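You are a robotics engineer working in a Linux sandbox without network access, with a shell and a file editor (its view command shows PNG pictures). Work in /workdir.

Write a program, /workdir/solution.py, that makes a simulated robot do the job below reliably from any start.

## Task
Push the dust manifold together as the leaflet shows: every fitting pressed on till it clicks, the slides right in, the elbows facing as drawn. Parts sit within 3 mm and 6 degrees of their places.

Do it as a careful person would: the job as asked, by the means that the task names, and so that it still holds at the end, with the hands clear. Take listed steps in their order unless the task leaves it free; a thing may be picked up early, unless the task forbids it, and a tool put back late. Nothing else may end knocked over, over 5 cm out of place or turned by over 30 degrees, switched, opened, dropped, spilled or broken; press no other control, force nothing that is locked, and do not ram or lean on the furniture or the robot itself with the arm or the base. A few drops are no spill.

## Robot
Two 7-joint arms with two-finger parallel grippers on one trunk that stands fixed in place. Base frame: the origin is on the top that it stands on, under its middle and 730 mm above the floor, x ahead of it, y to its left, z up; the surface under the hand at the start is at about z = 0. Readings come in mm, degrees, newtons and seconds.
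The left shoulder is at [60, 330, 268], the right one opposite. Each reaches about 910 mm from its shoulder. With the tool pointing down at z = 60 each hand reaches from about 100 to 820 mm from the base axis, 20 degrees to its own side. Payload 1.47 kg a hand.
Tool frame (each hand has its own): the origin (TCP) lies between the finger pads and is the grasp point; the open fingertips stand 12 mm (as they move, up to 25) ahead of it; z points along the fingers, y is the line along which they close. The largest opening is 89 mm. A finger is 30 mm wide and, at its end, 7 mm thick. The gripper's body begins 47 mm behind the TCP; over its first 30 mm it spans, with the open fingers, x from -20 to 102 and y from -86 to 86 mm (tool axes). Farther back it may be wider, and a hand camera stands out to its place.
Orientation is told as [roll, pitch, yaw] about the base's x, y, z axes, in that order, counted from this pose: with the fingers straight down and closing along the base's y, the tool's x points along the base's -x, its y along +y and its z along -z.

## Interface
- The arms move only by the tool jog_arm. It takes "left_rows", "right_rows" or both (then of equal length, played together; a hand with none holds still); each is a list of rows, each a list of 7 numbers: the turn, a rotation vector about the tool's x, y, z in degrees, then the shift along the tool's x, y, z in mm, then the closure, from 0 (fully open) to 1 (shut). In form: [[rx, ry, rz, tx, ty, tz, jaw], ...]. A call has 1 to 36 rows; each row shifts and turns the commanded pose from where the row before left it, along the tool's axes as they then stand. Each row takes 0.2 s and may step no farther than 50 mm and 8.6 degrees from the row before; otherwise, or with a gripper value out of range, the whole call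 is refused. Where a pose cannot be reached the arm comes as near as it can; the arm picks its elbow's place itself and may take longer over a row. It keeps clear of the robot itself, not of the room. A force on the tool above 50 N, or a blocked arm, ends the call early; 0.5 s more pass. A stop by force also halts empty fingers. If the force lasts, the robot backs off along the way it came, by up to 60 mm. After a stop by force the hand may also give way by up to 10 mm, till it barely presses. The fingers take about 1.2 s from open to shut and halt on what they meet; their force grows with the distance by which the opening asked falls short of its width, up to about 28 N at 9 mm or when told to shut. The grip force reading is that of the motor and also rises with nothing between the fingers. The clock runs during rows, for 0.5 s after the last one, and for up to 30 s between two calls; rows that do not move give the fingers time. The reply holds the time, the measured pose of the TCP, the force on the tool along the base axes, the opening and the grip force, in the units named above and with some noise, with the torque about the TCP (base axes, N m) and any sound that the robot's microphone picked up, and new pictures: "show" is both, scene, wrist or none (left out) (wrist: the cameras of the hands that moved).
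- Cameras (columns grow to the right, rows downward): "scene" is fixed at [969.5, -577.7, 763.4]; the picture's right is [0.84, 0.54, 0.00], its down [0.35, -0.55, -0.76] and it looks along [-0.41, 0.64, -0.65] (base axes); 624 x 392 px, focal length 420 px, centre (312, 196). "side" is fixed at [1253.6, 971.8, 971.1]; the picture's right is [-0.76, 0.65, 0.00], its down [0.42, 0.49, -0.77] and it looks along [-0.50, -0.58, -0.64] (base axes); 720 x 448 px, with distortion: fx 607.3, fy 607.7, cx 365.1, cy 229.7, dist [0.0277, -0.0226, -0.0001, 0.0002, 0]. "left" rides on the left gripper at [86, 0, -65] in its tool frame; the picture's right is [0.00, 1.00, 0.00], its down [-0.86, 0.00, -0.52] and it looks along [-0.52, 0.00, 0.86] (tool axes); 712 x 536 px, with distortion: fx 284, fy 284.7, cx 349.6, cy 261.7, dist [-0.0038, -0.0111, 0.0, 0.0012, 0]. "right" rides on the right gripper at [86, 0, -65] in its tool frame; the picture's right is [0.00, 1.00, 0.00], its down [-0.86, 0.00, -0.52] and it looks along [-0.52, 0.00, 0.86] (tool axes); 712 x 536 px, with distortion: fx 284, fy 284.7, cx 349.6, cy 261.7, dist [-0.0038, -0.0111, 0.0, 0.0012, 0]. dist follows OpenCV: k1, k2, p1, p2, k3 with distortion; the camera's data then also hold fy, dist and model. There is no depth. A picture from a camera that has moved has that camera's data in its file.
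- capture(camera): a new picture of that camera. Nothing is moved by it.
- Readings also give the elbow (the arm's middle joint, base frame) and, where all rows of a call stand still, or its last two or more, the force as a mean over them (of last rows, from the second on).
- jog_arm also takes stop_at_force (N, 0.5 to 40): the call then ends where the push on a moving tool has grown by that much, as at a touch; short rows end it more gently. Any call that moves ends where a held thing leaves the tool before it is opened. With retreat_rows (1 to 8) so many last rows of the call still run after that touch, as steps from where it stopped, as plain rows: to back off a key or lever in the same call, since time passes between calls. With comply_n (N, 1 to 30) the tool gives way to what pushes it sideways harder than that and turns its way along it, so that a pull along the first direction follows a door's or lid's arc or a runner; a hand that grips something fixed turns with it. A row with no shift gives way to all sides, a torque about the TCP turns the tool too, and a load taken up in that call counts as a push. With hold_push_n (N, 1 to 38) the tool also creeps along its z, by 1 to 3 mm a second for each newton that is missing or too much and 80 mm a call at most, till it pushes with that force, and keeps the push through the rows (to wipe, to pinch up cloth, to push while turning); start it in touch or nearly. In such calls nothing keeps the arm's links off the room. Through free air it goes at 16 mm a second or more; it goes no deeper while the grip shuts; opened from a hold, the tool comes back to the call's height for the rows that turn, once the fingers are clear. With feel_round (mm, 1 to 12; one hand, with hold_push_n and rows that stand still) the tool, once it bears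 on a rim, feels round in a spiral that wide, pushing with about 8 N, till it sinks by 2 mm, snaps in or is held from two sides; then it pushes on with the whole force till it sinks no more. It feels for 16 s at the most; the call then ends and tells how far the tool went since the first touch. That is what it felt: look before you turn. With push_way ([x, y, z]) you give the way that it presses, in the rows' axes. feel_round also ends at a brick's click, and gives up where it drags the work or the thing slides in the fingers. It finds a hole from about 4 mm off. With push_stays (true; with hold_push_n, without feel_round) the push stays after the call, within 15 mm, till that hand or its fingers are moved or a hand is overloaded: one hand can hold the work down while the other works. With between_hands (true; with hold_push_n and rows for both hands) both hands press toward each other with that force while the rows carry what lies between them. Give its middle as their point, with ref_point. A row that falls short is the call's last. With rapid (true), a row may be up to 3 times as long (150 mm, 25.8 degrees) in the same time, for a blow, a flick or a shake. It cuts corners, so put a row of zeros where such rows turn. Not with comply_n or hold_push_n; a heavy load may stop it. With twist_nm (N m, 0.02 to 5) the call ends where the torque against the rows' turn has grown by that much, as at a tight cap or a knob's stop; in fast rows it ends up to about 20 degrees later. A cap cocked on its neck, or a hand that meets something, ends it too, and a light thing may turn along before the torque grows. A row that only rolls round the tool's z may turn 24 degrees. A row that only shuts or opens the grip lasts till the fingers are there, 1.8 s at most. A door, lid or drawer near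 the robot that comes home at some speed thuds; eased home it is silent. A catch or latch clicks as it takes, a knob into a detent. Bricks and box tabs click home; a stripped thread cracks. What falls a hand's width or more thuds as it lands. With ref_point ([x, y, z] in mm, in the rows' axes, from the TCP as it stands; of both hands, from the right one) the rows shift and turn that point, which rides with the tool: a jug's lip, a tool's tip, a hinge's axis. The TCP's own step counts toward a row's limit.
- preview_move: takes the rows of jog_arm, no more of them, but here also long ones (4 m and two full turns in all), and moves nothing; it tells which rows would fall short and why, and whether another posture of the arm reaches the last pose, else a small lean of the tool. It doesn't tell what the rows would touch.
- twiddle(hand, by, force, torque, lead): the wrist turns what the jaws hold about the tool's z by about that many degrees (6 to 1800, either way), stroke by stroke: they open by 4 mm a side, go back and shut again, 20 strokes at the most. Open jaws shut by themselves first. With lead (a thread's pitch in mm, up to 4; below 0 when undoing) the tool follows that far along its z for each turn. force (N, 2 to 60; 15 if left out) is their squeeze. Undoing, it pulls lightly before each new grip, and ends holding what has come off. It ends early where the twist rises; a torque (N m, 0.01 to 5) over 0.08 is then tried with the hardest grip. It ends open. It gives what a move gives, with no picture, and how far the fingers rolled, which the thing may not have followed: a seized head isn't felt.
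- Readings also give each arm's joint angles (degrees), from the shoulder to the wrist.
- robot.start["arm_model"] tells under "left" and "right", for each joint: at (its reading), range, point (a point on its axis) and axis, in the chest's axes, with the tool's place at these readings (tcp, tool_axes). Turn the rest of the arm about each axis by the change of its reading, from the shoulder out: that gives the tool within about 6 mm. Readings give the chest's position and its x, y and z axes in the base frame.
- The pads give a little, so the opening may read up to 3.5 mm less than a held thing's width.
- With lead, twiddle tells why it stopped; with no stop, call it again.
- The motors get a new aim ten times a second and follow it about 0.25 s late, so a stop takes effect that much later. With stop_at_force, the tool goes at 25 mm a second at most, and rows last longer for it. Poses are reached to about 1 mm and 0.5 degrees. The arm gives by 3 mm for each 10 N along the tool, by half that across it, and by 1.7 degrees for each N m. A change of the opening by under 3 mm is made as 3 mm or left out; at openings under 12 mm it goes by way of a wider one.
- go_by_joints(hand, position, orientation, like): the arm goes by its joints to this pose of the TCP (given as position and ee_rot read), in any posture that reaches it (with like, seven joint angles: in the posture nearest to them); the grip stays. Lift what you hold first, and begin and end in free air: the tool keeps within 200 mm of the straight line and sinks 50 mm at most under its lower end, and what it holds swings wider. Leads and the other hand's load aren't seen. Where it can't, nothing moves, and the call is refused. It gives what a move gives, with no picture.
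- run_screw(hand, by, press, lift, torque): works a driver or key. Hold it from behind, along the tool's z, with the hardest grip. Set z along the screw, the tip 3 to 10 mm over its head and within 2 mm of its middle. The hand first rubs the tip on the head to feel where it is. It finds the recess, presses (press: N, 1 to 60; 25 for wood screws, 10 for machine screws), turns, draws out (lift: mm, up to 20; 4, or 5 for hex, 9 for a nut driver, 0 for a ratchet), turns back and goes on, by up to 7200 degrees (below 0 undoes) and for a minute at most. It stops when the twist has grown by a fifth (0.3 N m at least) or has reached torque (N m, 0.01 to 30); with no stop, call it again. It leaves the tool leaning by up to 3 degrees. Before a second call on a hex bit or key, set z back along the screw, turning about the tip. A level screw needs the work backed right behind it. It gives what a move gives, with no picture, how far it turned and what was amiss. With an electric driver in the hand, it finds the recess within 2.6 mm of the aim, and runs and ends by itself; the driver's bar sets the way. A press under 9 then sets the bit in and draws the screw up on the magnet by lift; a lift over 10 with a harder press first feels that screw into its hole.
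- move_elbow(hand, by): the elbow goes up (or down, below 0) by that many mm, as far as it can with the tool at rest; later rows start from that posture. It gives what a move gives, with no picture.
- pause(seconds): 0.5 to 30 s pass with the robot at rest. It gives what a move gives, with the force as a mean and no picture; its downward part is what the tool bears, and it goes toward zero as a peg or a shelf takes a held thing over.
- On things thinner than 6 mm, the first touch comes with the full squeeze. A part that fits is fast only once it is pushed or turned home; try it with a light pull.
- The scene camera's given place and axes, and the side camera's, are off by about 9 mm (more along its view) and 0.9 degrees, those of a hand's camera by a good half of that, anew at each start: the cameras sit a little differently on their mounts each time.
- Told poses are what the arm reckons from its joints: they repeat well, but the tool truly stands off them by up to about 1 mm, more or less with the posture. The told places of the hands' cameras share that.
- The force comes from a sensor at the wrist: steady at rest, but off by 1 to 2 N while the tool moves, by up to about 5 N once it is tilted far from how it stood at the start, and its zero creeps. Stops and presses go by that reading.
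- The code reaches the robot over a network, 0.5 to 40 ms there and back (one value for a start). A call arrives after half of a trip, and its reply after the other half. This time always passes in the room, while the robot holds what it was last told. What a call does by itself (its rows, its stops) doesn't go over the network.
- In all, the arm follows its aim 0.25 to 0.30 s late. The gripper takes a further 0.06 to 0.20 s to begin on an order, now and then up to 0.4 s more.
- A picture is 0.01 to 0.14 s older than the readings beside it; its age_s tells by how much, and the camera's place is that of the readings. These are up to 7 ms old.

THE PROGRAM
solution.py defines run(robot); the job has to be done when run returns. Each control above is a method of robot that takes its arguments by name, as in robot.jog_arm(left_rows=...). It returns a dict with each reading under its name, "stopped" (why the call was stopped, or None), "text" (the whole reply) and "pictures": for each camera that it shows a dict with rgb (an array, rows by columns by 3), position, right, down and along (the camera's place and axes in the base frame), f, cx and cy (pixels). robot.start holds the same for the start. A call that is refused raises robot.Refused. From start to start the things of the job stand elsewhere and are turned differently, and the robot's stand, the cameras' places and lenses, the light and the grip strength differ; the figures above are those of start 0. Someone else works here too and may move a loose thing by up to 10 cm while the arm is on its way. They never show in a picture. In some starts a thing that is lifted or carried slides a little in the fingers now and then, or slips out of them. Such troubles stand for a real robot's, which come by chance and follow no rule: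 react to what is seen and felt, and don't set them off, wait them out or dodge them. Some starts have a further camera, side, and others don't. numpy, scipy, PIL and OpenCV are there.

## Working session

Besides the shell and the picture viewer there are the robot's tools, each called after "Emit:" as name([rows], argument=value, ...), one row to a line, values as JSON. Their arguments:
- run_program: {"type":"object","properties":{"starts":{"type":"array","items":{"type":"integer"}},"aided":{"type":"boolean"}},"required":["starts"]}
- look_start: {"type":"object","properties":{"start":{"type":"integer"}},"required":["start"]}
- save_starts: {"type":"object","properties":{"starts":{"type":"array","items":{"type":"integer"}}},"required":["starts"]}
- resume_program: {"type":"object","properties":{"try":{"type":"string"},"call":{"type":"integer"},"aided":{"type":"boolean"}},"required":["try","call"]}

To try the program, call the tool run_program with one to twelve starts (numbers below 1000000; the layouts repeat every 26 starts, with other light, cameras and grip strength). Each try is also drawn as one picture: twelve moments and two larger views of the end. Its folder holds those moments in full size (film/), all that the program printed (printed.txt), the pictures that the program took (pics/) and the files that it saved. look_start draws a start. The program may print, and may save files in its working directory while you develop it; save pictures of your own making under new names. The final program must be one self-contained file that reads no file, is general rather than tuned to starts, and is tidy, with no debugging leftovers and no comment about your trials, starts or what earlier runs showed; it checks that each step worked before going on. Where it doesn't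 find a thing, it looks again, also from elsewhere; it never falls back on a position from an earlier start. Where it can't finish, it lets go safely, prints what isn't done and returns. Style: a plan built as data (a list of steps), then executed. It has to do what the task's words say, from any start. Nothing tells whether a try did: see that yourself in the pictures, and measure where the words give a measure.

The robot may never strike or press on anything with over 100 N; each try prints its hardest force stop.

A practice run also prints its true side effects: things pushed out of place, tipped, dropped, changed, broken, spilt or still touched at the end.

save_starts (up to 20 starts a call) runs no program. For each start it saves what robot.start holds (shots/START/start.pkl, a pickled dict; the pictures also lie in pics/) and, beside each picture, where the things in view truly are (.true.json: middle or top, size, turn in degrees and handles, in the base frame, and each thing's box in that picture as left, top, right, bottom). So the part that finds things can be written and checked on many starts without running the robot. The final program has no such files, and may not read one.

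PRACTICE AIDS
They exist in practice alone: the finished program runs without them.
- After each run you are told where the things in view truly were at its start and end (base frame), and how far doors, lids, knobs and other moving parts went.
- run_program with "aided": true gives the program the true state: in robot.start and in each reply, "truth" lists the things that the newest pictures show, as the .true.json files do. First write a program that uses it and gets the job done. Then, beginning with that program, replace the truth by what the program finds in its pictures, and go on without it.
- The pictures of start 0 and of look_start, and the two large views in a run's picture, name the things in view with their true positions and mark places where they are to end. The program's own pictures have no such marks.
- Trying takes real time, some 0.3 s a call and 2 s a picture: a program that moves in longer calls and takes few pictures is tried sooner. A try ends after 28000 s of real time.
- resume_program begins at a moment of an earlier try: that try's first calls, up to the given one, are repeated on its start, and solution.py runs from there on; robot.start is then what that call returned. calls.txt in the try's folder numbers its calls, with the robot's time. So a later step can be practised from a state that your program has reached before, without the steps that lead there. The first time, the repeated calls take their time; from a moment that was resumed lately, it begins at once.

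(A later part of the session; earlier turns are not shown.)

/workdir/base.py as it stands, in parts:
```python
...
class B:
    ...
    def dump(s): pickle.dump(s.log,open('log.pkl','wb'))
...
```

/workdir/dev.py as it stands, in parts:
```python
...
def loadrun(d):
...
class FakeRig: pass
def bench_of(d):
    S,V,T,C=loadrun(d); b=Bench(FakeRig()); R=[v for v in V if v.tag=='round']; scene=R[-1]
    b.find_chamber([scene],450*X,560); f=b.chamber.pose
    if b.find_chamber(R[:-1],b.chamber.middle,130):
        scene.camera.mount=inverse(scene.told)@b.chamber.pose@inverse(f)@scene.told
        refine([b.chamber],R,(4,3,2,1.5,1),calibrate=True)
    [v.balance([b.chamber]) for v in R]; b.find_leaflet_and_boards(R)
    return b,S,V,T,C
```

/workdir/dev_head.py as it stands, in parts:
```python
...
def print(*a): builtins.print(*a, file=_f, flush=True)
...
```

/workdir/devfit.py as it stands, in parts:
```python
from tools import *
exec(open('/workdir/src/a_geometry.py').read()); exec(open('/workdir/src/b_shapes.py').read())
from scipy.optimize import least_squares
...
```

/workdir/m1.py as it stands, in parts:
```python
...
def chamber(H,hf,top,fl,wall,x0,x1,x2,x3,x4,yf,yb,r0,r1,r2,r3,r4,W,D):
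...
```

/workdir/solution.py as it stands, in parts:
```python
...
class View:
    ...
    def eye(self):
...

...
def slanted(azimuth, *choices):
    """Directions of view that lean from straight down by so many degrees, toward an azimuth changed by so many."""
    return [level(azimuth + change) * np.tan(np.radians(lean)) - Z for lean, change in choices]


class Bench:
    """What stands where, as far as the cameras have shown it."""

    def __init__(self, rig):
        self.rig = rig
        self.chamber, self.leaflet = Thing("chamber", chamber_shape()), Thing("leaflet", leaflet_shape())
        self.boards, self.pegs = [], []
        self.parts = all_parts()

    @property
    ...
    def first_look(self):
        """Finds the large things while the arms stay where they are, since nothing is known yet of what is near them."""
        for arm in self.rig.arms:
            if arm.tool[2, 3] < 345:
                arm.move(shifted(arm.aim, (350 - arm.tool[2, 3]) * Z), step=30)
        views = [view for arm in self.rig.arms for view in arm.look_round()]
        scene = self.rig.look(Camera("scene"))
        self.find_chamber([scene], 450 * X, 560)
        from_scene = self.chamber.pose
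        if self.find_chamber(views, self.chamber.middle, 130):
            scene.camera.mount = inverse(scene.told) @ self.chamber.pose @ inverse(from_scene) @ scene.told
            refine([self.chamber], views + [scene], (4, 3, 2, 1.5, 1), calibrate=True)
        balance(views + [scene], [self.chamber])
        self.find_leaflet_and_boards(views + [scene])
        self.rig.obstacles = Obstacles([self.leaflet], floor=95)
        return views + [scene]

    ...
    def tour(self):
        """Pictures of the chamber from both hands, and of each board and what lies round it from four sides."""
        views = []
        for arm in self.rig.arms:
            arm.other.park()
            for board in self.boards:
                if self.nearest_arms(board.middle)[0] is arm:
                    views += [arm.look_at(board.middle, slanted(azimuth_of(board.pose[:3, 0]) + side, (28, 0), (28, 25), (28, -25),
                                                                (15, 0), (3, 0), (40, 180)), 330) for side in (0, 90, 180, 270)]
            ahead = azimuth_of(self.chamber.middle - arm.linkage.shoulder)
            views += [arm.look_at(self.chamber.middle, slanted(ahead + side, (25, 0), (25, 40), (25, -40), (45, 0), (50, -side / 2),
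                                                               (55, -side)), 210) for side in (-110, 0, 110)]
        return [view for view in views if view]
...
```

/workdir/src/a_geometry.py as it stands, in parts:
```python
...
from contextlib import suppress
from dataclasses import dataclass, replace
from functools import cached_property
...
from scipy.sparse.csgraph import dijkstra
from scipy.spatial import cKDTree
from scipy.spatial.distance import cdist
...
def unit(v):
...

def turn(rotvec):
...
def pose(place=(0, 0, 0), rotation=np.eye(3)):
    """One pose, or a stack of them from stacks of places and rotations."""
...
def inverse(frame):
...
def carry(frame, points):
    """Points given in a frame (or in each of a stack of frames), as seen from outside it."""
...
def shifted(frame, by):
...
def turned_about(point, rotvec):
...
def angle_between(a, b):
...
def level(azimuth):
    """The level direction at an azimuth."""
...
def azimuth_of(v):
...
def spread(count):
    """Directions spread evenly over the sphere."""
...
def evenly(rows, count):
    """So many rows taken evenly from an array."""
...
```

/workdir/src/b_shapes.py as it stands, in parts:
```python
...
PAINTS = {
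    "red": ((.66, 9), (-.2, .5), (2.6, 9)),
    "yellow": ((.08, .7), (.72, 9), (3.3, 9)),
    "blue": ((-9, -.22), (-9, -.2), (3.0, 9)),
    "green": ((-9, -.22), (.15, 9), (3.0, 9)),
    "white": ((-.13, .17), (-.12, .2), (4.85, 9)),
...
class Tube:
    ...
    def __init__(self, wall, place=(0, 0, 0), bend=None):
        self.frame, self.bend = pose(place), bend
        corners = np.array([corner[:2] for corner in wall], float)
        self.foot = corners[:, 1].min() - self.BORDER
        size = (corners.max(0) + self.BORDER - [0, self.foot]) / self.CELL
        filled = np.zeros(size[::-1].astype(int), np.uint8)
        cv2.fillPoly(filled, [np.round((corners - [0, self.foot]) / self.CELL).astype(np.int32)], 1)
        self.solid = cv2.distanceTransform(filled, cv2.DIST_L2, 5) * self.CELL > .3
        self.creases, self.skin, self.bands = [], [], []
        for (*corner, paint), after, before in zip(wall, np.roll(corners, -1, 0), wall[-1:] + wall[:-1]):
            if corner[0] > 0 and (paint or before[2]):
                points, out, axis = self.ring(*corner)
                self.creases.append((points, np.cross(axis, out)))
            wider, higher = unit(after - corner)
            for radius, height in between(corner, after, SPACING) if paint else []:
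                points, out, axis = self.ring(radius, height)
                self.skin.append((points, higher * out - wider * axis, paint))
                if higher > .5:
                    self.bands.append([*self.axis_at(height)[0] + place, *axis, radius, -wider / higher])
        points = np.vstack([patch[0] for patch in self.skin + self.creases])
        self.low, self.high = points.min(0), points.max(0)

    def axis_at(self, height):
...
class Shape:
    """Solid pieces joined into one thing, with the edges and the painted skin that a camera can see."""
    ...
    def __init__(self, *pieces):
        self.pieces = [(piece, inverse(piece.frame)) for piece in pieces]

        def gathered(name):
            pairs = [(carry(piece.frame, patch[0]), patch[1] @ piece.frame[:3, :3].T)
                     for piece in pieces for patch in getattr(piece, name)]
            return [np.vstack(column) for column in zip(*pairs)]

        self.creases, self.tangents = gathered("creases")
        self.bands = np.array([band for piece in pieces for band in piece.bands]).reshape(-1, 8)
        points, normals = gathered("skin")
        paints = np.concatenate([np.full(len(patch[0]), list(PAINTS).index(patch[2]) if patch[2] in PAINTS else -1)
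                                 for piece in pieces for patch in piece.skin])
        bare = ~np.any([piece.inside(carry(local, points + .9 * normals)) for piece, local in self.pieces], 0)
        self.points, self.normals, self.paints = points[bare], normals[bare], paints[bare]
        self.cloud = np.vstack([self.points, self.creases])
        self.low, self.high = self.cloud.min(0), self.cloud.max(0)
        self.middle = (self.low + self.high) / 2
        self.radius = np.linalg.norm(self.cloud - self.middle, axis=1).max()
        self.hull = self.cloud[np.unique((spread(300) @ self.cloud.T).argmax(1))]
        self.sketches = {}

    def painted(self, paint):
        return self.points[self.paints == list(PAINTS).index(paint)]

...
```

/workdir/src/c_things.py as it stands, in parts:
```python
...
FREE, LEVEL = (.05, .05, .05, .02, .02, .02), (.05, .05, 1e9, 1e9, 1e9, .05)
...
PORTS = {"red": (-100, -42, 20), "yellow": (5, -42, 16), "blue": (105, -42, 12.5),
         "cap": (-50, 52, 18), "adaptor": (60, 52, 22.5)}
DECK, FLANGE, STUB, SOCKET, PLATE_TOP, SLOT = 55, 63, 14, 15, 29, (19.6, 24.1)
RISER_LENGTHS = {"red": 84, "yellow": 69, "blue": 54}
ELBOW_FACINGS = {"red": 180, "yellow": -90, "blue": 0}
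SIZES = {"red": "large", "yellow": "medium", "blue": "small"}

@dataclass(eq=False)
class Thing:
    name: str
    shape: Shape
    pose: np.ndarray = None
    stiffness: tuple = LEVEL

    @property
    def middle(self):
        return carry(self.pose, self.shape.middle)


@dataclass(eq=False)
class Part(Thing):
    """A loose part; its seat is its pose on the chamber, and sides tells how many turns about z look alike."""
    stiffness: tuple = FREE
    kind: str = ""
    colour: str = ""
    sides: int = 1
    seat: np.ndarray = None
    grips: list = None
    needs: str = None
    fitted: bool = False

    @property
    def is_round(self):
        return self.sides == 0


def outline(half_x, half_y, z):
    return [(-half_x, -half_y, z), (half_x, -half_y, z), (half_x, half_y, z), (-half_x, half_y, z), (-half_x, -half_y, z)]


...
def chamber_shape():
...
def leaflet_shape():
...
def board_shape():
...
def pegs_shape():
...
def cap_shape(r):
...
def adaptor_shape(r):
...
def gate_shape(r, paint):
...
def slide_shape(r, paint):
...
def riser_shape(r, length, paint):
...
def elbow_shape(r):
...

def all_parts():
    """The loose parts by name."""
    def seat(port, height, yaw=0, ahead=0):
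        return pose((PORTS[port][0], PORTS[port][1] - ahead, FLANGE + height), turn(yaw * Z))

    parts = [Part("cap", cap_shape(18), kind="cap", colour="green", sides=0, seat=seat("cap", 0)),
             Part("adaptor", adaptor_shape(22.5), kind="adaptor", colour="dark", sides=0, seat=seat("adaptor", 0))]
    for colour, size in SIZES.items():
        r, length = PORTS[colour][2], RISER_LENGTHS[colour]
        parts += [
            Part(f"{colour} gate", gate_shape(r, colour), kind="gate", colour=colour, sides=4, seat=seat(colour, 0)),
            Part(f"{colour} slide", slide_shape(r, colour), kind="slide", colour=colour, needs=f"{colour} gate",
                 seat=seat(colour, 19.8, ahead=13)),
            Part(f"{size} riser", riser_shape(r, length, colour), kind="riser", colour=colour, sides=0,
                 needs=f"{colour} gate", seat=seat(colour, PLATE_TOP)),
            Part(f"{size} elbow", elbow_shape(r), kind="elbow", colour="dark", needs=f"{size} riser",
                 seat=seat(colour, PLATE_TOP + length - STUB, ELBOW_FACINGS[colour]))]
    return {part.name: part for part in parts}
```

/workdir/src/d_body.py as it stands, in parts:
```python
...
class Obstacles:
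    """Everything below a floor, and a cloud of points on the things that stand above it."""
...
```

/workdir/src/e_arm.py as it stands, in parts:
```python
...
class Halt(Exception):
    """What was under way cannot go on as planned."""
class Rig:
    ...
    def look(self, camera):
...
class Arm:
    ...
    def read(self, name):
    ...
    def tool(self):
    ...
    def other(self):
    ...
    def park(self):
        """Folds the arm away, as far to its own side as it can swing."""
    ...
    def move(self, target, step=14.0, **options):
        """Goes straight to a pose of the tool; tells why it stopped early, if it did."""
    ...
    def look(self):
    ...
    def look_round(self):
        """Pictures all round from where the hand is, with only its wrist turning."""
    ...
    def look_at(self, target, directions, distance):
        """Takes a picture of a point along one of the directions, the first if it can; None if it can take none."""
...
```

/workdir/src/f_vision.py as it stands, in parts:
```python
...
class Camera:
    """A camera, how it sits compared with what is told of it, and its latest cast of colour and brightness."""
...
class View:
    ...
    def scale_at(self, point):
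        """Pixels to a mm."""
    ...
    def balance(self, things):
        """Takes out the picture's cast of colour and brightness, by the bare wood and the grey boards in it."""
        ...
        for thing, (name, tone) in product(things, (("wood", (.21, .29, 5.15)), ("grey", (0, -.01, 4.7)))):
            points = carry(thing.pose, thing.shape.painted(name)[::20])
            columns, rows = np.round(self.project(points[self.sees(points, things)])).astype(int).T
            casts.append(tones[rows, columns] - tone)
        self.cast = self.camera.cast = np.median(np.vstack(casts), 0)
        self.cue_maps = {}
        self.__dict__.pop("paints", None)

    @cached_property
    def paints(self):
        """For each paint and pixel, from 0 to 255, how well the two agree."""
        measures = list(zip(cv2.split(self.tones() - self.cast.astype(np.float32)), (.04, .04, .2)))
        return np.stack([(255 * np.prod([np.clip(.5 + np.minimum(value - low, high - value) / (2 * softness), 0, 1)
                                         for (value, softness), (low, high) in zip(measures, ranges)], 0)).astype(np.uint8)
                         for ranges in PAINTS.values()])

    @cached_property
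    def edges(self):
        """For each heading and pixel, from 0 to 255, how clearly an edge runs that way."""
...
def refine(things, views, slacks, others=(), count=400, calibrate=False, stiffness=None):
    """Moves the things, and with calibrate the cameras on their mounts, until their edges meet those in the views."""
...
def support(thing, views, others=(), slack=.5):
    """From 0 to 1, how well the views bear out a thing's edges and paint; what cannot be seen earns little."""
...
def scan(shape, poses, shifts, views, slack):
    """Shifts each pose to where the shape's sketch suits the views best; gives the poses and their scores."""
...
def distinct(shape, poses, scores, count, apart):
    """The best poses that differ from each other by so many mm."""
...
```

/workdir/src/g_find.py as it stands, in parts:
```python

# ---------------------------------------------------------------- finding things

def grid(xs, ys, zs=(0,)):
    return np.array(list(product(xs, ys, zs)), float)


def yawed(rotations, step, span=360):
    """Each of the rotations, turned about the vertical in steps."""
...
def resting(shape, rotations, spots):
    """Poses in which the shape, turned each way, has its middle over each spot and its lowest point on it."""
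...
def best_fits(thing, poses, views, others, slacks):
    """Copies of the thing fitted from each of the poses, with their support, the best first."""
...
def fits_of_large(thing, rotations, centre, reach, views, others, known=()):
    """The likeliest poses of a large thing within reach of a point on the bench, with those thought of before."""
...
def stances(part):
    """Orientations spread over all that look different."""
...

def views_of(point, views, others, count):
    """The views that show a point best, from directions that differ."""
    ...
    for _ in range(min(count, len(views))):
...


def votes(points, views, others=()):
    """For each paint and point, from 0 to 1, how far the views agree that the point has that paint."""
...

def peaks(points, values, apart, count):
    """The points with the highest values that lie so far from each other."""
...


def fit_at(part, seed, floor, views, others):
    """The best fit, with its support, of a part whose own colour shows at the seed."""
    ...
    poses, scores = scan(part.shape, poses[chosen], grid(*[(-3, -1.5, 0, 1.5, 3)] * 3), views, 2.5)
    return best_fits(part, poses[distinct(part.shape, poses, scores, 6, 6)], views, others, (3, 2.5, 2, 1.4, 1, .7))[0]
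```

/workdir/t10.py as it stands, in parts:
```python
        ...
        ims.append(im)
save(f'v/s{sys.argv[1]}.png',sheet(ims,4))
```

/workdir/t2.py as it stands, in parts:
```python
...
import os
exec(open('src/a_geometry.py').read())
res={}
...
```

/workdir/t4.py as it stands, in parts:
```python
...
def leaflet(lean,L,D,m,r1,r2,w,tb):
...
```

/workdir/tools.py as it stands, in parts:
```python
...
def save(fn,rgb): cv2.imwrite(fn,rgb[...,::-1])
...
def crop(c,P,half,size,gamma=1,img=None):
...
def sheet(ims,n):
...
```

View /workdir/v/a.png

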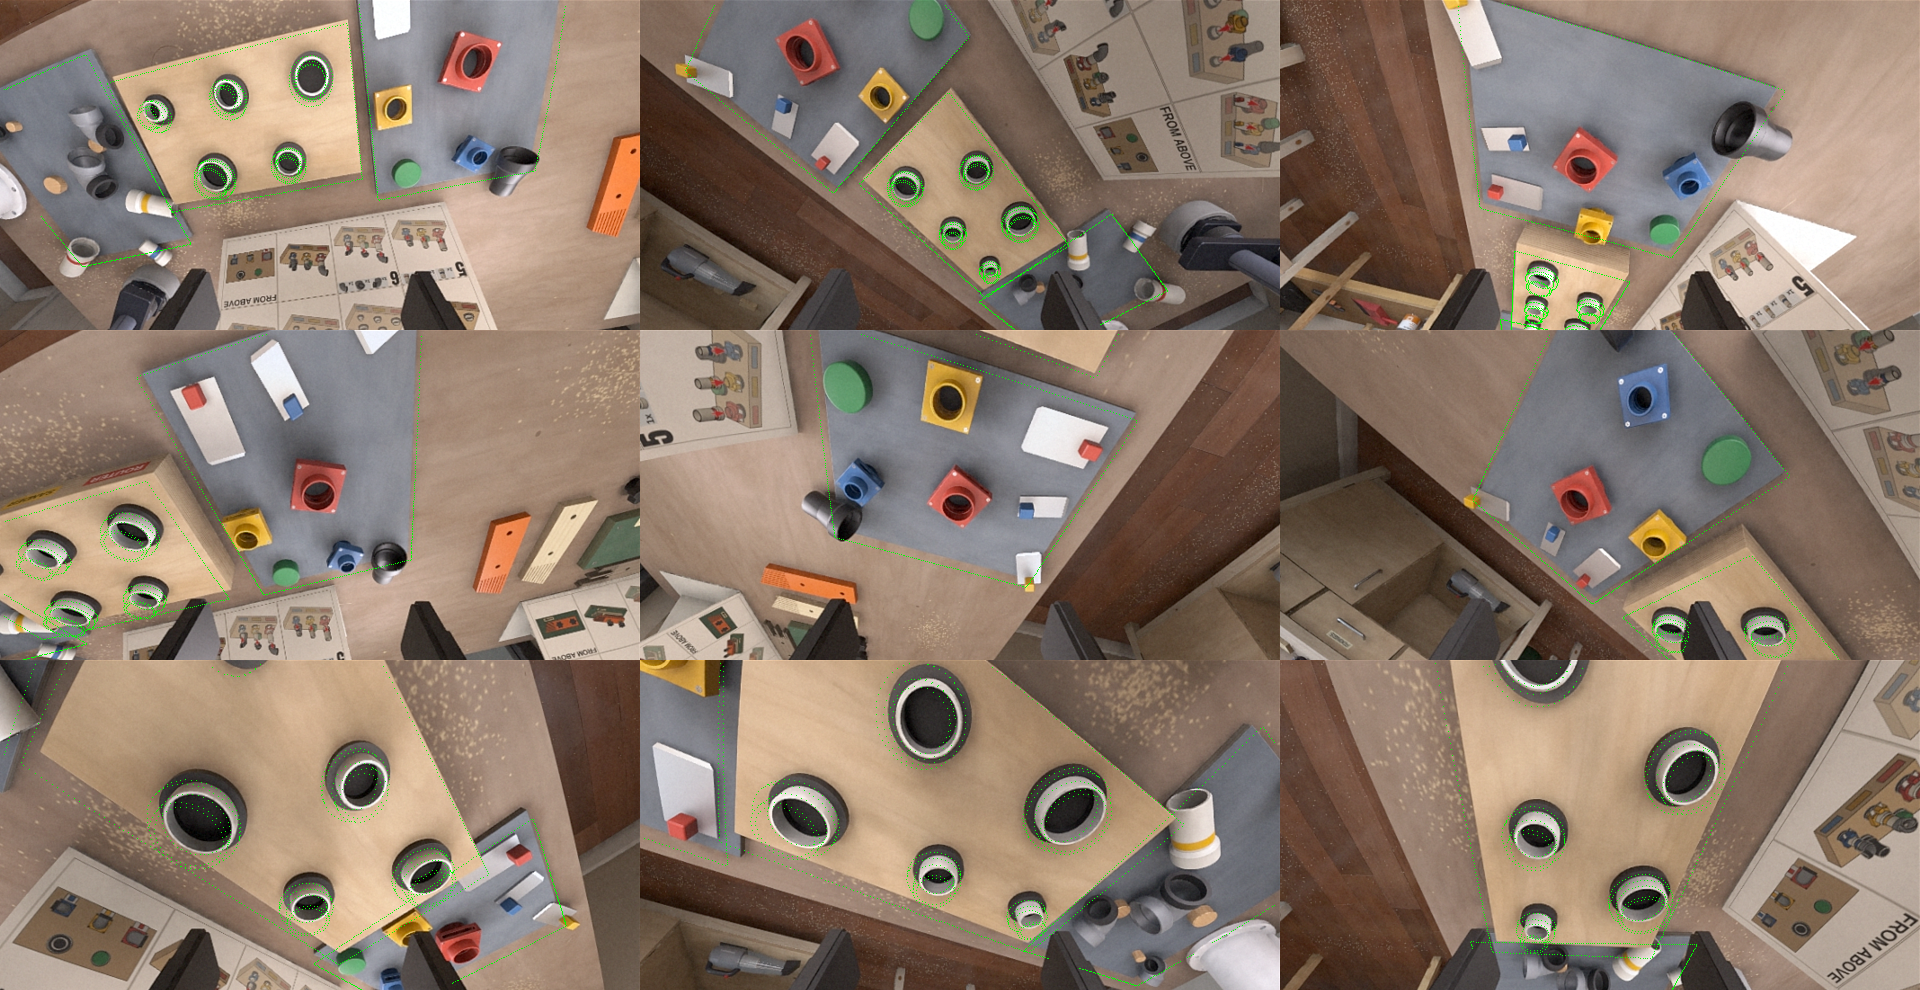

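```bash
cd /workdir && python3 - <<'E'
p='src/b_shapes.py'; s=open(p).read()
s=s.replace("self.bands.append([*self.axis_at(height)[0] + place, *axis, radius, -wider / higher])","self.bands.append([*self.axis_at(height)[0], *axis, radius, -wider / higher])")
s=s.replace('''        self.bands = np.array([band for piece in pieces for band in piece.bands]).reshape(-1, 8)
''','''        self.bands = np.array([[*carry(piece.frame, band[:3]), *piece.frame[:3, :3] @ band[3:6], *band[6:]]
                               for piece in pieces for band in piece.bands]).reshape(-1, 8)
''')
s=s.replace('''    def painted(self, paint):''','''    def joined(self, other, at):
        """This shape with another fixed on it."""
        added = [copy(piece) for piece, _ in other.pieces]
        for piece in added:
            piece.frame = at @ piece.frame
        return Shape(*(piece for piece, _ in self.pieces), *added)

    def painted(self, paint):''')
open(p,'w').write(s)
p='src/a_geometry.py'; s=open(p).read()
s=s.replace("from dataclasses import","from copy import copy\nfrom dataclasses import").replace("from scipy.spatial import cKDTree","from scipy.spatial import ConvexHull, cKDTree")
open(p,'w').write(s)

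p='src/c_things.py'; s=open(p).read()
a=s.index('@dataclass(eq=False)\nclass Part'); b=s.index('def outline(')
s=s[:a]+'''@dataclass(eq=False)
class Part(Thing):
    """A loose part. Its seat is its pose on the chamber; sides tells how many turns about z look alike, 0 for all."""
    stiffness: tuple = FREE
    kind: str = ""
    colour: str = ""
    radius: float = 0.0
    sides: int = 1
    seat: np.ndarray = None
    handles: tuple = ()
    fitted: bool = False

    @property
    def is_round(self):
        return self.sides == 0


@dataclass
class Handle:
    """A place where a part can be pinched, along any of some directions."""
    centre: tuple
    width: float
    directions: np.ndarray
    cost: float = 0.0


'''+s[b:]
a=s.index('def all_parts')
s=s[:a]+'''def all_parts():
    """The loose parts by name."""
    def part(kind, name, shape, port, height, handles, colour=None, sides=0, yaw=0, ahead=0):
        x, y, radius = PORTS[port]
        return Part(name, shape, kind=kind, colour=colour or port, radius=radius, sides=sides, handles=handles,
                    seat=pose((x, y - ahead, FLANGE + height), turn(yaw * Z)))

    round_z = level(np.arange(0, 180, 15))
    parts = [part("cap", "cap", cap_shape(18), "cap", 0, [Handle(12 * Z, 43, [Y])], "green"),
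             part("adaptor", "adaptor", adaptor_shape(22.5), "adaptor", 0,
                  [Handle(53 * Z, 33.3, [Y]), Handle(8 * Z, 52, [Y], 1)], "dark")]
    for colour, size in SIZES.items():
        r, length = PORTS[colour][2], RISER_LENGTHS[colour]
        knob, mouth = (0, -r - 9, 14), (r + 9, 0, r + 22)
        parts += [
            part("gate", f"{colour} gate", gate_shape(r, colour), colour, 0,
                 [Handle(22 * Z, 2 * r + 16, [X, Y]), Handle(36 * Z, 2 * r, round_z[::2], .5)], sides=4),
            part("slide", f"{colour} slide", slide_shape(r, colour), colour, 19.8,
                 [Handle(knob, 14, [X]), Handle((0, -r - 9, 2), 2 * r + 4, [X], 3)], sides=1, ahead=13),
            part("riser", f"{size} riser", riser_shape(r, length, colour), colour, PLATE_TOP,
                 [Handle((length - 15) * Z, 2 * r, [Y]), Handle((length / 2 + 6) * Z, 2 * r, [Y]),
                  Handle(8 * Z, 2 * r + 7, [Y], 1.5)]),
            part("elbow", f"{size} elbow", elbow_shape(r), colour, PLATE_TOP + length - STUB,
                 [Handle(8 * Z, 2 * r + 7, round_z), Handle((5.75, 0, 19), 2 * r + 18.5, [X], .5),
                  Handle(mouth, 2 * r + 3, round_z @ turn(90 * Y), 1)], "dark", 1, ELBOW_FACINGS[colour])]
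    return {part.name: part for part in parts}
'''
open(p,'w').write(s)

p='src/g_find.py'; s=open(p).read()
s=s.replace('''    return best_fits(part, poses[distinct(part.shape, poses, scores, 6, 6)], views, others, (3, 2.5, 2, 1.4, 1, .7))[0]
''','''    fit = best_fits(part, poses[distinct(part.shape, poses, scores, 6, 6)], views, others, CLOSING_IN)[0][1]
    return best_fits(part, look_alikes(fit), views, others, CLOSING_IN)[0]
''')
s=s.replace('''def views_of(''','''def look_alikes(part):
    """A part's pose, and those with its ends swapped, which can be mistaken for it."""
    flips = [X - Z] if part.kind == "elbow" else [X] if part.is_round else [X, Y]
    return [part.pose] + [part.pose @ turned_about(part.shape.middle, 180 * unit(axis)) for axis in flips]


def overlaps(a, b):
    """Whether two things, where they are thought to be, take up the same room."""
    if np.linalg.norm(a.middle - b.middle) > a.shape.radius + b.shape.radius:
        return False
    a, b = sorted((a, b), key=lambda thing: thing.shape.radius)
    apart = b.shape.tree.query(carry(inverse(b.pose) @ a.pose, evenly(a.shape.points, 150)), distance_upper_bound=4)[0]
    return np.isfinite(apart).mean() > .3


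def views_of(''')
s=s.replace('''def grid(''','''CLOSING_IN = 3, 2.5, 2, 1.4, 1, .7


def grid(''').replace('''    return np.array(list(product(xs, ys, zs)), float)''','''    return np.stack(np.meshgrid(xs, ys, zs), -1).reshape(-1, 3).astype(float)''').replace("finding things\n\n","finding things\n\n")
open(p,'w').write(s)
p='src/b_shapes.py'; s=open(p).read()
s=s.replace('''    def joined(self''','''    @cached_property
    def tree(self):
        return cKDTree(self.cloud)

    def joined(self''')
open(p,'w').write(s)
E
cat > src/h_bench.py <<'E'


def slanted(azimuth, *choices):
    """Directions of view that lean from straight down by so many degrees, toward an azimuth changed by so many."""
    return [level(azimuth + change) * np.tan(np.radians(lean)) - Z for lean, change in choices]


class Bench:
    """What stands where, as far as the cameras have shown it."""

    def __init__(self, rig):
        self.rig = rig
        self.chamber, self.leaflet = Thing("chamber", chamber_shape()), Thing("leaflet", leaflet_shape())
        self.boards, self.pegs = [], []
        self.parts = all_parts()

    @property
    def loose(self):
        return [part for part in self.parts.values() if part.pose is not None and not part.fitted]

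    def things(self, but=None):
        return [thing for thing in [self.chamber, self.leaflet, *self.pegs, *self.loose] if thing is not but]

    def obstacles(self, but=None):
        return Obstacles(self.things(but) + self.boards)

    def balanced(self, views):
        views = [view for view in views if view]
        for view in views:
            view.balance([self.chamber, *self.boards])
        return views

    def nearest_arms(self, point):
        return sorted(self.rig.arms, key=lambda arm: np.linalg.norm(arm.linkage.shoulder - point))

    def calibrate(self, camera, views, offsets):
        """Finds the chamber anew in one camera's views and by it how that camera sits; tells how sure that is."""
        views, trials = [view for view in views if view.camera is camera], [(.36, np.eye(4), self.chamber.pose)]
        for offset in offsets:
            camera.mount = pose(offset)
            fit = fits_of_large(self.chamber, yawed([np.eye(3)], 6), self.chamber.middle, 100, views, [])[0][1]
            refine([fit], views, (8, 6, 5, 4, 3, 3, 2, 2, 1.2, .8), calibrate=True)
            trials.append((support(fit, views, slack=1), camera.mount, fit.pose))
            if trials[-1][0] > .5:
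                break
        sureness, camera.mount, self.chamber.pose = max(trials, key=lambda trial: trial[0])
        return sureness

    def find_leaflet_and_boards(self, views):
        near, known = self.chamber.middle, [] if self.leaflet.pose is None else [self.leaflet.pose]
        upright_or_fallen = yawed([np.eye(3), turn(-110.5 * X)], 5)
        self.leaflet.pose = fits_of_large(self.leaflet, upright_or_fallen, near, 420, views, [self.chamber], known)[0][1].pose
        known, self.boards = [board.pose for board in self.boards], []
        for sureness, fit in fits_of_large(Thing("board", board_shape()), yawed([np.eye(3)], 6, 180), near, 560, views,
                                           [self.chamber, self.leaflet], known):
            if sureness > .25 and all(np.linalg.norm(fit.middle - board.middle) > 240 for board in self.boards):
                self.boards = (self.boards + [fit])[:2]

    def find_large_things(self, views, scene):
        self.chamber.pose = from_scene = fits_of_large(self.chamber, yawed([np.eye(3)], 6), 450 * X, 560, [scene], [])[0][1].pose
        for camera in dict.fromkeys(view.camera for view in views):
            self.calibrate(camera, views, [np.zeros(3)])
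        scene.camera.mount = inverse(scene.told) @ self.chamber.pose @ inverse(from_scene) @ scene.told
        self.find_leaflet_and_boards(self.balanced(views + [scene]))

    def first_look(self):
        """Finds the large things while the arms stay where they are, since nothing is known yet of what is near them."""
        for arm in self.rig.arms:
            if arm.tool[2, 3] < 345:
                arm.move(shifted(arm.aim, (350 - arm.tool[2, 3]) * Z), step=30)
        views = [view for arm in self.rig.arms for view in arm.look_round()]
        self.find_large_things(views, self.rig.look(Camera("scene")))
        self.rig.obstacles = Obstacles([self.leaflet], floor=95)
        return views

    def tour(self, turned=0):
        """Pictures of the chamber from both hands, and of each board and what lies round it from four sides."""
        views = []
        for arm in self.rig.arms:
            arm.other.park()
            for board in self.boards:
                if self.nearest_arms(board.middle)[0] is arm:
                    leans = (28, 0), (28, 25), (28, -25), (15, 0), (3, 0), (40, 180)
                    views += [arm.look_at(board.middle, slanted(azimuth_of(board.pose[:3, 0]) + turned + side, *leans), 330)
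                              for side in (0, 90, 180, 270)]
            ahead = azimuth_of(self.chamber.middle - arm.linkage.shoulder) + turned / 2
            for side in (-110, 0, 110):
                leans = (25, 0), (25, 40), (25, -40), (45, 0), (50, -side / 2), (55, -side)
                views.append(arm.look_at(self.chamber.middle, slanted(ahead + side, *leans), 210))
        return self.balanced(views)

    def take_stock(self, views):
        """Works out from the views how the hands' cameras sit and where everything is."""
        for camera in dict.fromkeys(view.camera for view in views):
            if self.calibrate(camera, views, np.vstack([np.zeros(3), 11 * spread(10)])) < .4:
                raise Halt(f"the {camera.name} camera cannot make out the chamber")
        refine([self.chamber], views, (2, 1.2, .8), calibrate=True)
        self.find_leaflet_and_boards(self.balanced(views))
        self.find_parts(self.parts.values(), self.balanced(views), self.chamber.middle, 800)
        refine([self.chamber, *self.boards, *self.loose], views, (1, .7, .6), self.things(), calibrate=True)
        pegs = [board.pose @ pose(rotation=turn(yaw * Z)) for board in self.boards for yaw in (0, 180)]
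        self.pegs = [fit for _, fit in best_fits(Thing("pegs", pegs_shape()), pegs, views, self.things(), (1.5, 1))[:1]]

    def floor_at(self, point):
        """The height of the surface under a point, leaving out the boards."""
        return DECK * bool(np.all(abs(carry(inverse(self.chamber.pose), point)[:2]) < (150, 90)))

    def find_parts(self, parts, views, centre, reach):
        """Looks for parts in the views, within reach of a point; gives the support of each one found."""
        parts, steps = list(parts), np.arange(-reach, reach + 1, 5)
        others = [thing for thing in self.things() if thing not in parts]
        points = grid(steps, steps, (10, 18, 26, 34, 44, 56)) + centre * (X + Y)
        points = points[np.linalg.norm(points - centre, axis=1) < reach]
        points[np.all(abs(carry(inverse(self.chamber.pose), points)[:, :2]) < (150, 90), axis=1), 2] += DECK
        colours = [list(PAINTS).index(part.colour) for part in parts]
        points = points[votes(points, views)[colours].max(0) > .1]
        points = points[Obstacles(others).tree.query(points, distance_upper_bound=9)[0] > 9]
        evidence, found, fits = votes(points, views, [self.chamber, self.leaflet]), {}, []
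        for _ in range(3):
            for part, colour in zip(parts, colours):
                if part not in found:
                    seeds = peaks(points, evidence[colour], 30, 6 if part.colour == "dark" else 3)
                    fits += [(*fit_at(part, seed, self.floor_at(seed), views, others), part) for seed in seeds]
            for sureness, fit, part in sorted(fits, key=lambda entry: -entry[0]):
                if part not in found and sureness > (.4, .33, .27)[_] and not any(overlaps(fit, other) for other in others):
                    part.pose, found[part] = fit.pose, sureness
                    others.append(part)
                    evidence[:, part.shape.tree.query(carry(inverse(part.pose), points), distance_upper_bound=12)[0] < 12] = 0
        return found
E
python3 - <<'E'
s=open('/workdir/dev.py').read()
s=s[:s.index('def bench_of')]+'''def bench_of(d):
    S,V,T,C=loadrun(d); b=Bench(FakeRig()); R=[v for v in V if v.tag=='round']
    b.find_large_things(R[:-1],R[-1])
    return b,S,[v for v in V if v.camera.name!='scene'],T,C
def tname(p):
    return {'cap':'green blanking cap','adaptor':'vacuum hose adaptor','gate':p.colour+' blast gate','slide':p.colour+' gate slide','riser':p.name+' pipe','elbow':p.name.replace('elbow','pipe elbow')}[p.kind]
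'''
open('/workdir/dev.py','w').write(s)
E
cat > t11.py <<'E'
from dev import *
import sys
for d in sys.argv[2:][int(sys.argv[1])::2]:
    t=time.time(); b,S,V,T,C=bench_of(d); V=[v for v in V if v.tag in('round','tour')]
    b.take_stock(b.balanced(V)); msg=[]; sup=[]
    for p in b.parts.values():
        tr=T[tname(p)]
        if p.pose is None: msg.append(p.name+' MISSING'); continue
        e=p.middle-tr['centre']; dt=angle_between(p.pose[:3,2],Z)-tr['tilt']; sc=support(p,views_of(p.middle,V,b.things(p),6),b.things(),.7); sup.append(round(sc*100))
        if abs(e).max()>2 or abs(dt)>4: msg.append('%s %.2f %s dtilt %.0f'%(p.name,sc,e.round(1),dt))
    print(d,'%.0fs'%(time.time()-t),len(V),'mount',[round(np.linalg.norm(C[h].mount[:3,3])) for h in('left','right')],'pegs %.2f'%support(b.pegs[0],V,b.things(),1),*sup,'|',' ; '.join(msg),flush=True)
    pickle.dump(({x.name:x.pose for x in [b.chamber,b.leaflet,*b.pegs,*b.parts.values()]},[x.pose for x in b.boards],S),open('world/%d.pkl'%(int(d.split('start')[1])%26),'wb'))
E
mkdir -p world; export OMP_NUM_THREADS=1 OPENBLAS_NUM_THREADS=1; D=$(cd runs; ls -d 013*); python3 t11.py 0 $D > o0 & python3 t11.py 1 $D > o1; wait; cat o0 o1
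```

```text
013_start113 106s 20 mount [2, 5] pegs 0.53 59 51 63 56 53 44 47 47 39 56 54 42 | adaptor MISSING ; large riser MISSING
013_start127 96s 20 mount [10, 3] pegs 0.57 51 43 36 58 45 42 46 53 45 33 48 47 | red gate 0.36 [2.7 0.3 1.2] dtilt 5 ; red slide 0.58 [  0.6   0.2 -15.1] dtilt 176 ; large riser MISSING ; small elbow MISSING
013_start121 109s 20 mount [3, 5] pegs 0.56 59 43 56 66 63 55 59 57 56 55 40 59 51 | small elbow MISSING
013_start128 108s 20 mount [9, 16] pegs 0.59 56 55 63 49 55 62 53 48 46 58 44 43 | adaptor MISSING ; red slide 0.63 [ -0.6   1.  -14.4] dtilt 178 ; large riser MISSING ; yellow slide 0.62 [ -3.5   2.1 -13.1] dtilt 178
```

```bash
cd /workdir && cat > t12.py <<'E'
from dev import *
import sys
for d in sys.argv[2:][int(sys.argv[1])::2]:
    t=time.time(); b,S,V,T,C=bench_of(d); V=b.balanced(V); t1=time.time()-t
    for c in (C['left'],C['right']): b.calibrate(c,V,np.vstack([np.zeros(3), 11 * spread(10)]))
    t2=time.time()-t; V=b.balanced(V); out=[]
    for p in b.parts.values():
        tr=T[tname(p)]; P=grid(*[np.arange(-30,31,5)]*2,(10, 18, 26, 34, 44, 56))+np.array(tr['centre'])*(X+Y)
        e=votes(P,V,[b.chamber,b.leaflet])[list(PAINTS).index(p.colour)]; out.append('%s %.2f'%(p.name,e.max()))
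    print(d,'%.0f %.0f'%(t1,t2),*out)
    for n in('large riser',):
        p=b.parts[n]; c=np.array(T[tname(p)]['centre']); ims=[]
        for v in views_of(c,V,[b.chamber,b.leaflet],8):
            a=crop(v.picture,c,45*v.scale_at(c),200); m=crop(v.picture,c,45*v.scale_at(c),200,img=np.dstack([v.paints[0]]*3)); ims.append(np.vstack([a,m]))
        save(f'v/s{sys.argv[1]}.png',sheet(ims,8))
E
export OMP_NUM_THREADS=1 OPENBLAS_NUM_THREADS=1; D=$(cd runs; ls -d 013*); python3 t12.py 0 $D > o0 & python3 t12.py 1 $D > o1; wait; cat o0 o1;  python3 -c "
import cv2,numpy as np
cv2.imwrite('v/a.png',np.vstack([cv2.imread(f'v/s{i}.png') for i in (0,1)]))"
```

```text
013_start113 5 8 cap 0.88 adaptor 0.83 red gate 0.93 red slide 0.91 large riser 0.79 large elbow 0.87 yellow gate 0.94 yellow slide 0.86 medium riser 0.72 medium elbow 0.89 blue gate 0.93 blue slide 0.84 small riser 0.83 small elbow 0.88
013_start127 5 8 cap 0.95 adaptor 0.89 red gate 0.85 red slide 0.93 large riser 0.76 large elbow 0.92 yellow gate 0.94 yellow slide 0.88 medium riser 0.75 medium elbow 0.91 blue gate 0.89 blue slide 0.87 small riser 0.72 small elbow 0.74
013_start121 5 9 cap 0.93 adaptor 0.89 red gate 0.92 red slide 0.93 large riser 0.83 large elbow 0.91 yellow gate 0.93 yellow slide 0.87 medium riser 0.94 medium elbow 0.93 blue gate 0.91 blue slide 0.82 small riser 0.71 small elbow 0.83
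013_start128 5 15 cap 0.93 adaptor 0.88 red gate 0.93 red slide 0.92 large riser 0.51 large elbow 0.93 yellow gate 0.94 yellow slide 0.83 medium riser 0.91 medium elbow 0.93 blue gate 0.90 blue slide 0.90 small riser 0.71 small elbow 0.90
```

View /workdir/v/a.png

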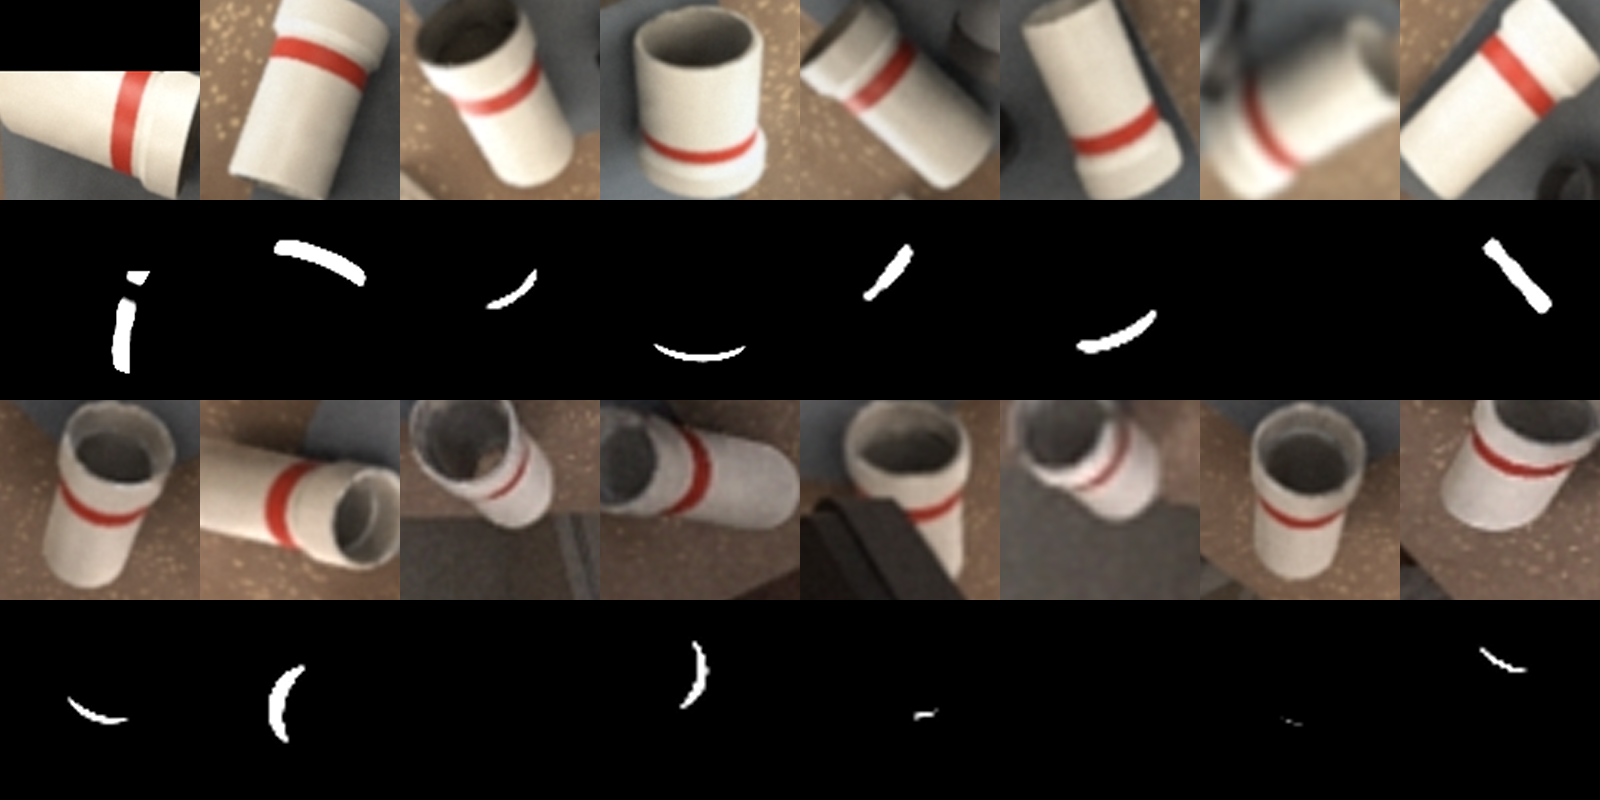

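```bash
cd /workdir && python3 - <<'E'
p='src/g_find.py'; s=open(p).read()
s=s[:s.index('def peaks(')].rstrip()+'\n'
open(p,'w').write(s)
p='src/h_bench.py'; s=open(p).read()
s=s[:s.index('    def floor_at(')]+'''    def floor_at(self, points):
        """The height of the surface under points, leaving out the boards."""
        return DECK * np.all(abs(carry(inverse(self.chamber.pose), points)[..., :2]) < (150, 90), axis=-1)

    def best_fit(self, part, poses, views, others):
        """The best supported fit of a part, from these poses, that doesn't reach into what it lies on."""
        fits = [(sureness, fit) for sureness, fit in best_fits(part, poses, views, others, CLOSING_IN)
                if carry(fit.pose, part.shape.hull)[:, 2].min() > self.floor_at(fit.middle) - 4]
        return fits[0] if fits else (0.0, replace(part, pose=poses[0]))

    def fit_at(self, part, seed, views, others):
        """The best fit of a part whose own colour shows at the seed."""
        poses = resting(part.shape, stances(part), (seed * (X + Y) + self.floor_at(seed) * Z)[None])
        poses = shifted(poses, (seed - carry(poses, part.shape.painted(part.colour).mean(0))) * (X + Y))
        steps = np.arange(-20, 21, 5)
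        poses, scores = scan(part.shape, poses, grid(steps, steps, (0, 9)), views[:4], 3.5)
        poses = poses[distinct(part.shape, poses, scores, 40, 4)]
        poses, scores = scan(part.shape, poses, grid(*[(-3, -1.5, 0, 1.5, 3)] * 3), views, 2.5)
        sureness, fit = self.best_fit(part, poses[distinct(part.shape, poses, scores, 6, 6)], views, others)
        return self.best_fit(part, look_alikes(fit), views, others) if sureness > .2 else (sureness, fit)

    def find_parts(self, parts, views, centre, reach):
        """Looks for parts in the views, within reach of a point; gives those that it has found."""
        missing, steps = list(parts), np.arange(-reach, reach + 1, 5)
        others = [thing for thing in self.things() if thing not in missing]
        points = grid(steps, steps, (10, 18, 26, 34, 44, 56)) + centre * (X + Y)
        points[:, 2] += self.floor_at(points)
        points = points[votes(points, views)[[list(PAINTS).index(part.colour) for part in missing]].max(0) > .1]
        points = points[Obstacles(others).tree.query(points, distance_upper_bound=9)[0] > 9]
        evidence = dict(zip(PAINTS, votes(points, views, [self.chamber, self.leaflet])))
        doubtful = []

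        def accept(fit, part):
            if part in missing and not any(overlaps(fit, other) for other in others):
                part.pose = fit.pose
                missing.remove(part), others.append(part)
                apart = part.shape.tree.query(carry(inverse(part.pose), points), distance_upper_bound=12)[0]
                evidence[part.colour][apart < 12] = 0

        for colour in dict.fromkeys(part.colour for part in parts):
            for _ in range(24):
                rivals = [part for part in missing if part.colour == colour]
                if not rivals or evidence[colour].max(initial=0) < .25:
                    break
                seed = points[evidence[colour].argmax()]
                evidence[colour][np.linalg.norm((points - seed)[:, :2], axis=1) < 24] = 0
                best_views = views_of(seed, views, [self.chamber, self.leaflet], 6)
                fits = [(*self.fit_at(part, seed, best_views, others), part) for part in rivals if best_views]
                doubtful += fits
                for sureness, fit, part in sorted(fits, key=lambda entry: -entry[0]):
                    if sureness > .42:
                        accept(fit, part)
        for sureness, fit, part in sorted(doubtful, key=lambda entry: -entry[0]):
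            if sureness > .27:
                accept(fit, part)
        return [part for part in parts if part not in missing]
'''
open(p,'w').write(s)
E
export OMP_NUM_THREADS=1 OPENBLAS_NUM_THREADS=1; D=$(cd runs; ls -d 013*); python3 t11.py 0 $D > o0 & python3 t11.py 1 $D > o1; wait; cat o0 o1
```

```text
013_start113 58s 20 mount [2, 5] pegs 0.52 59 18 52 64 57 56 54 44 48 47 39 56 54 46 | adaptor 0.18 [264.4 374.9  32.6] dtilt 41
013_start127 72s 20 mount [11, 3] pegs 0.58 51 44 38 54 44 45 42 46 54 45 33 49 48 42 | 
013_start121 60s 20 mount [3, 5] pegs 0.56 59 43 56 66 62 55 59 57 56 55 41 59 51 51 | 
013_start128 60s 20 mount [9, 16] pegs 0.59 56 38 43 59 43 49 55 60 53 48 46 58 44 43 | red gate 0.43 [ 0.7 -1.  -1.8] dtilt 6
```

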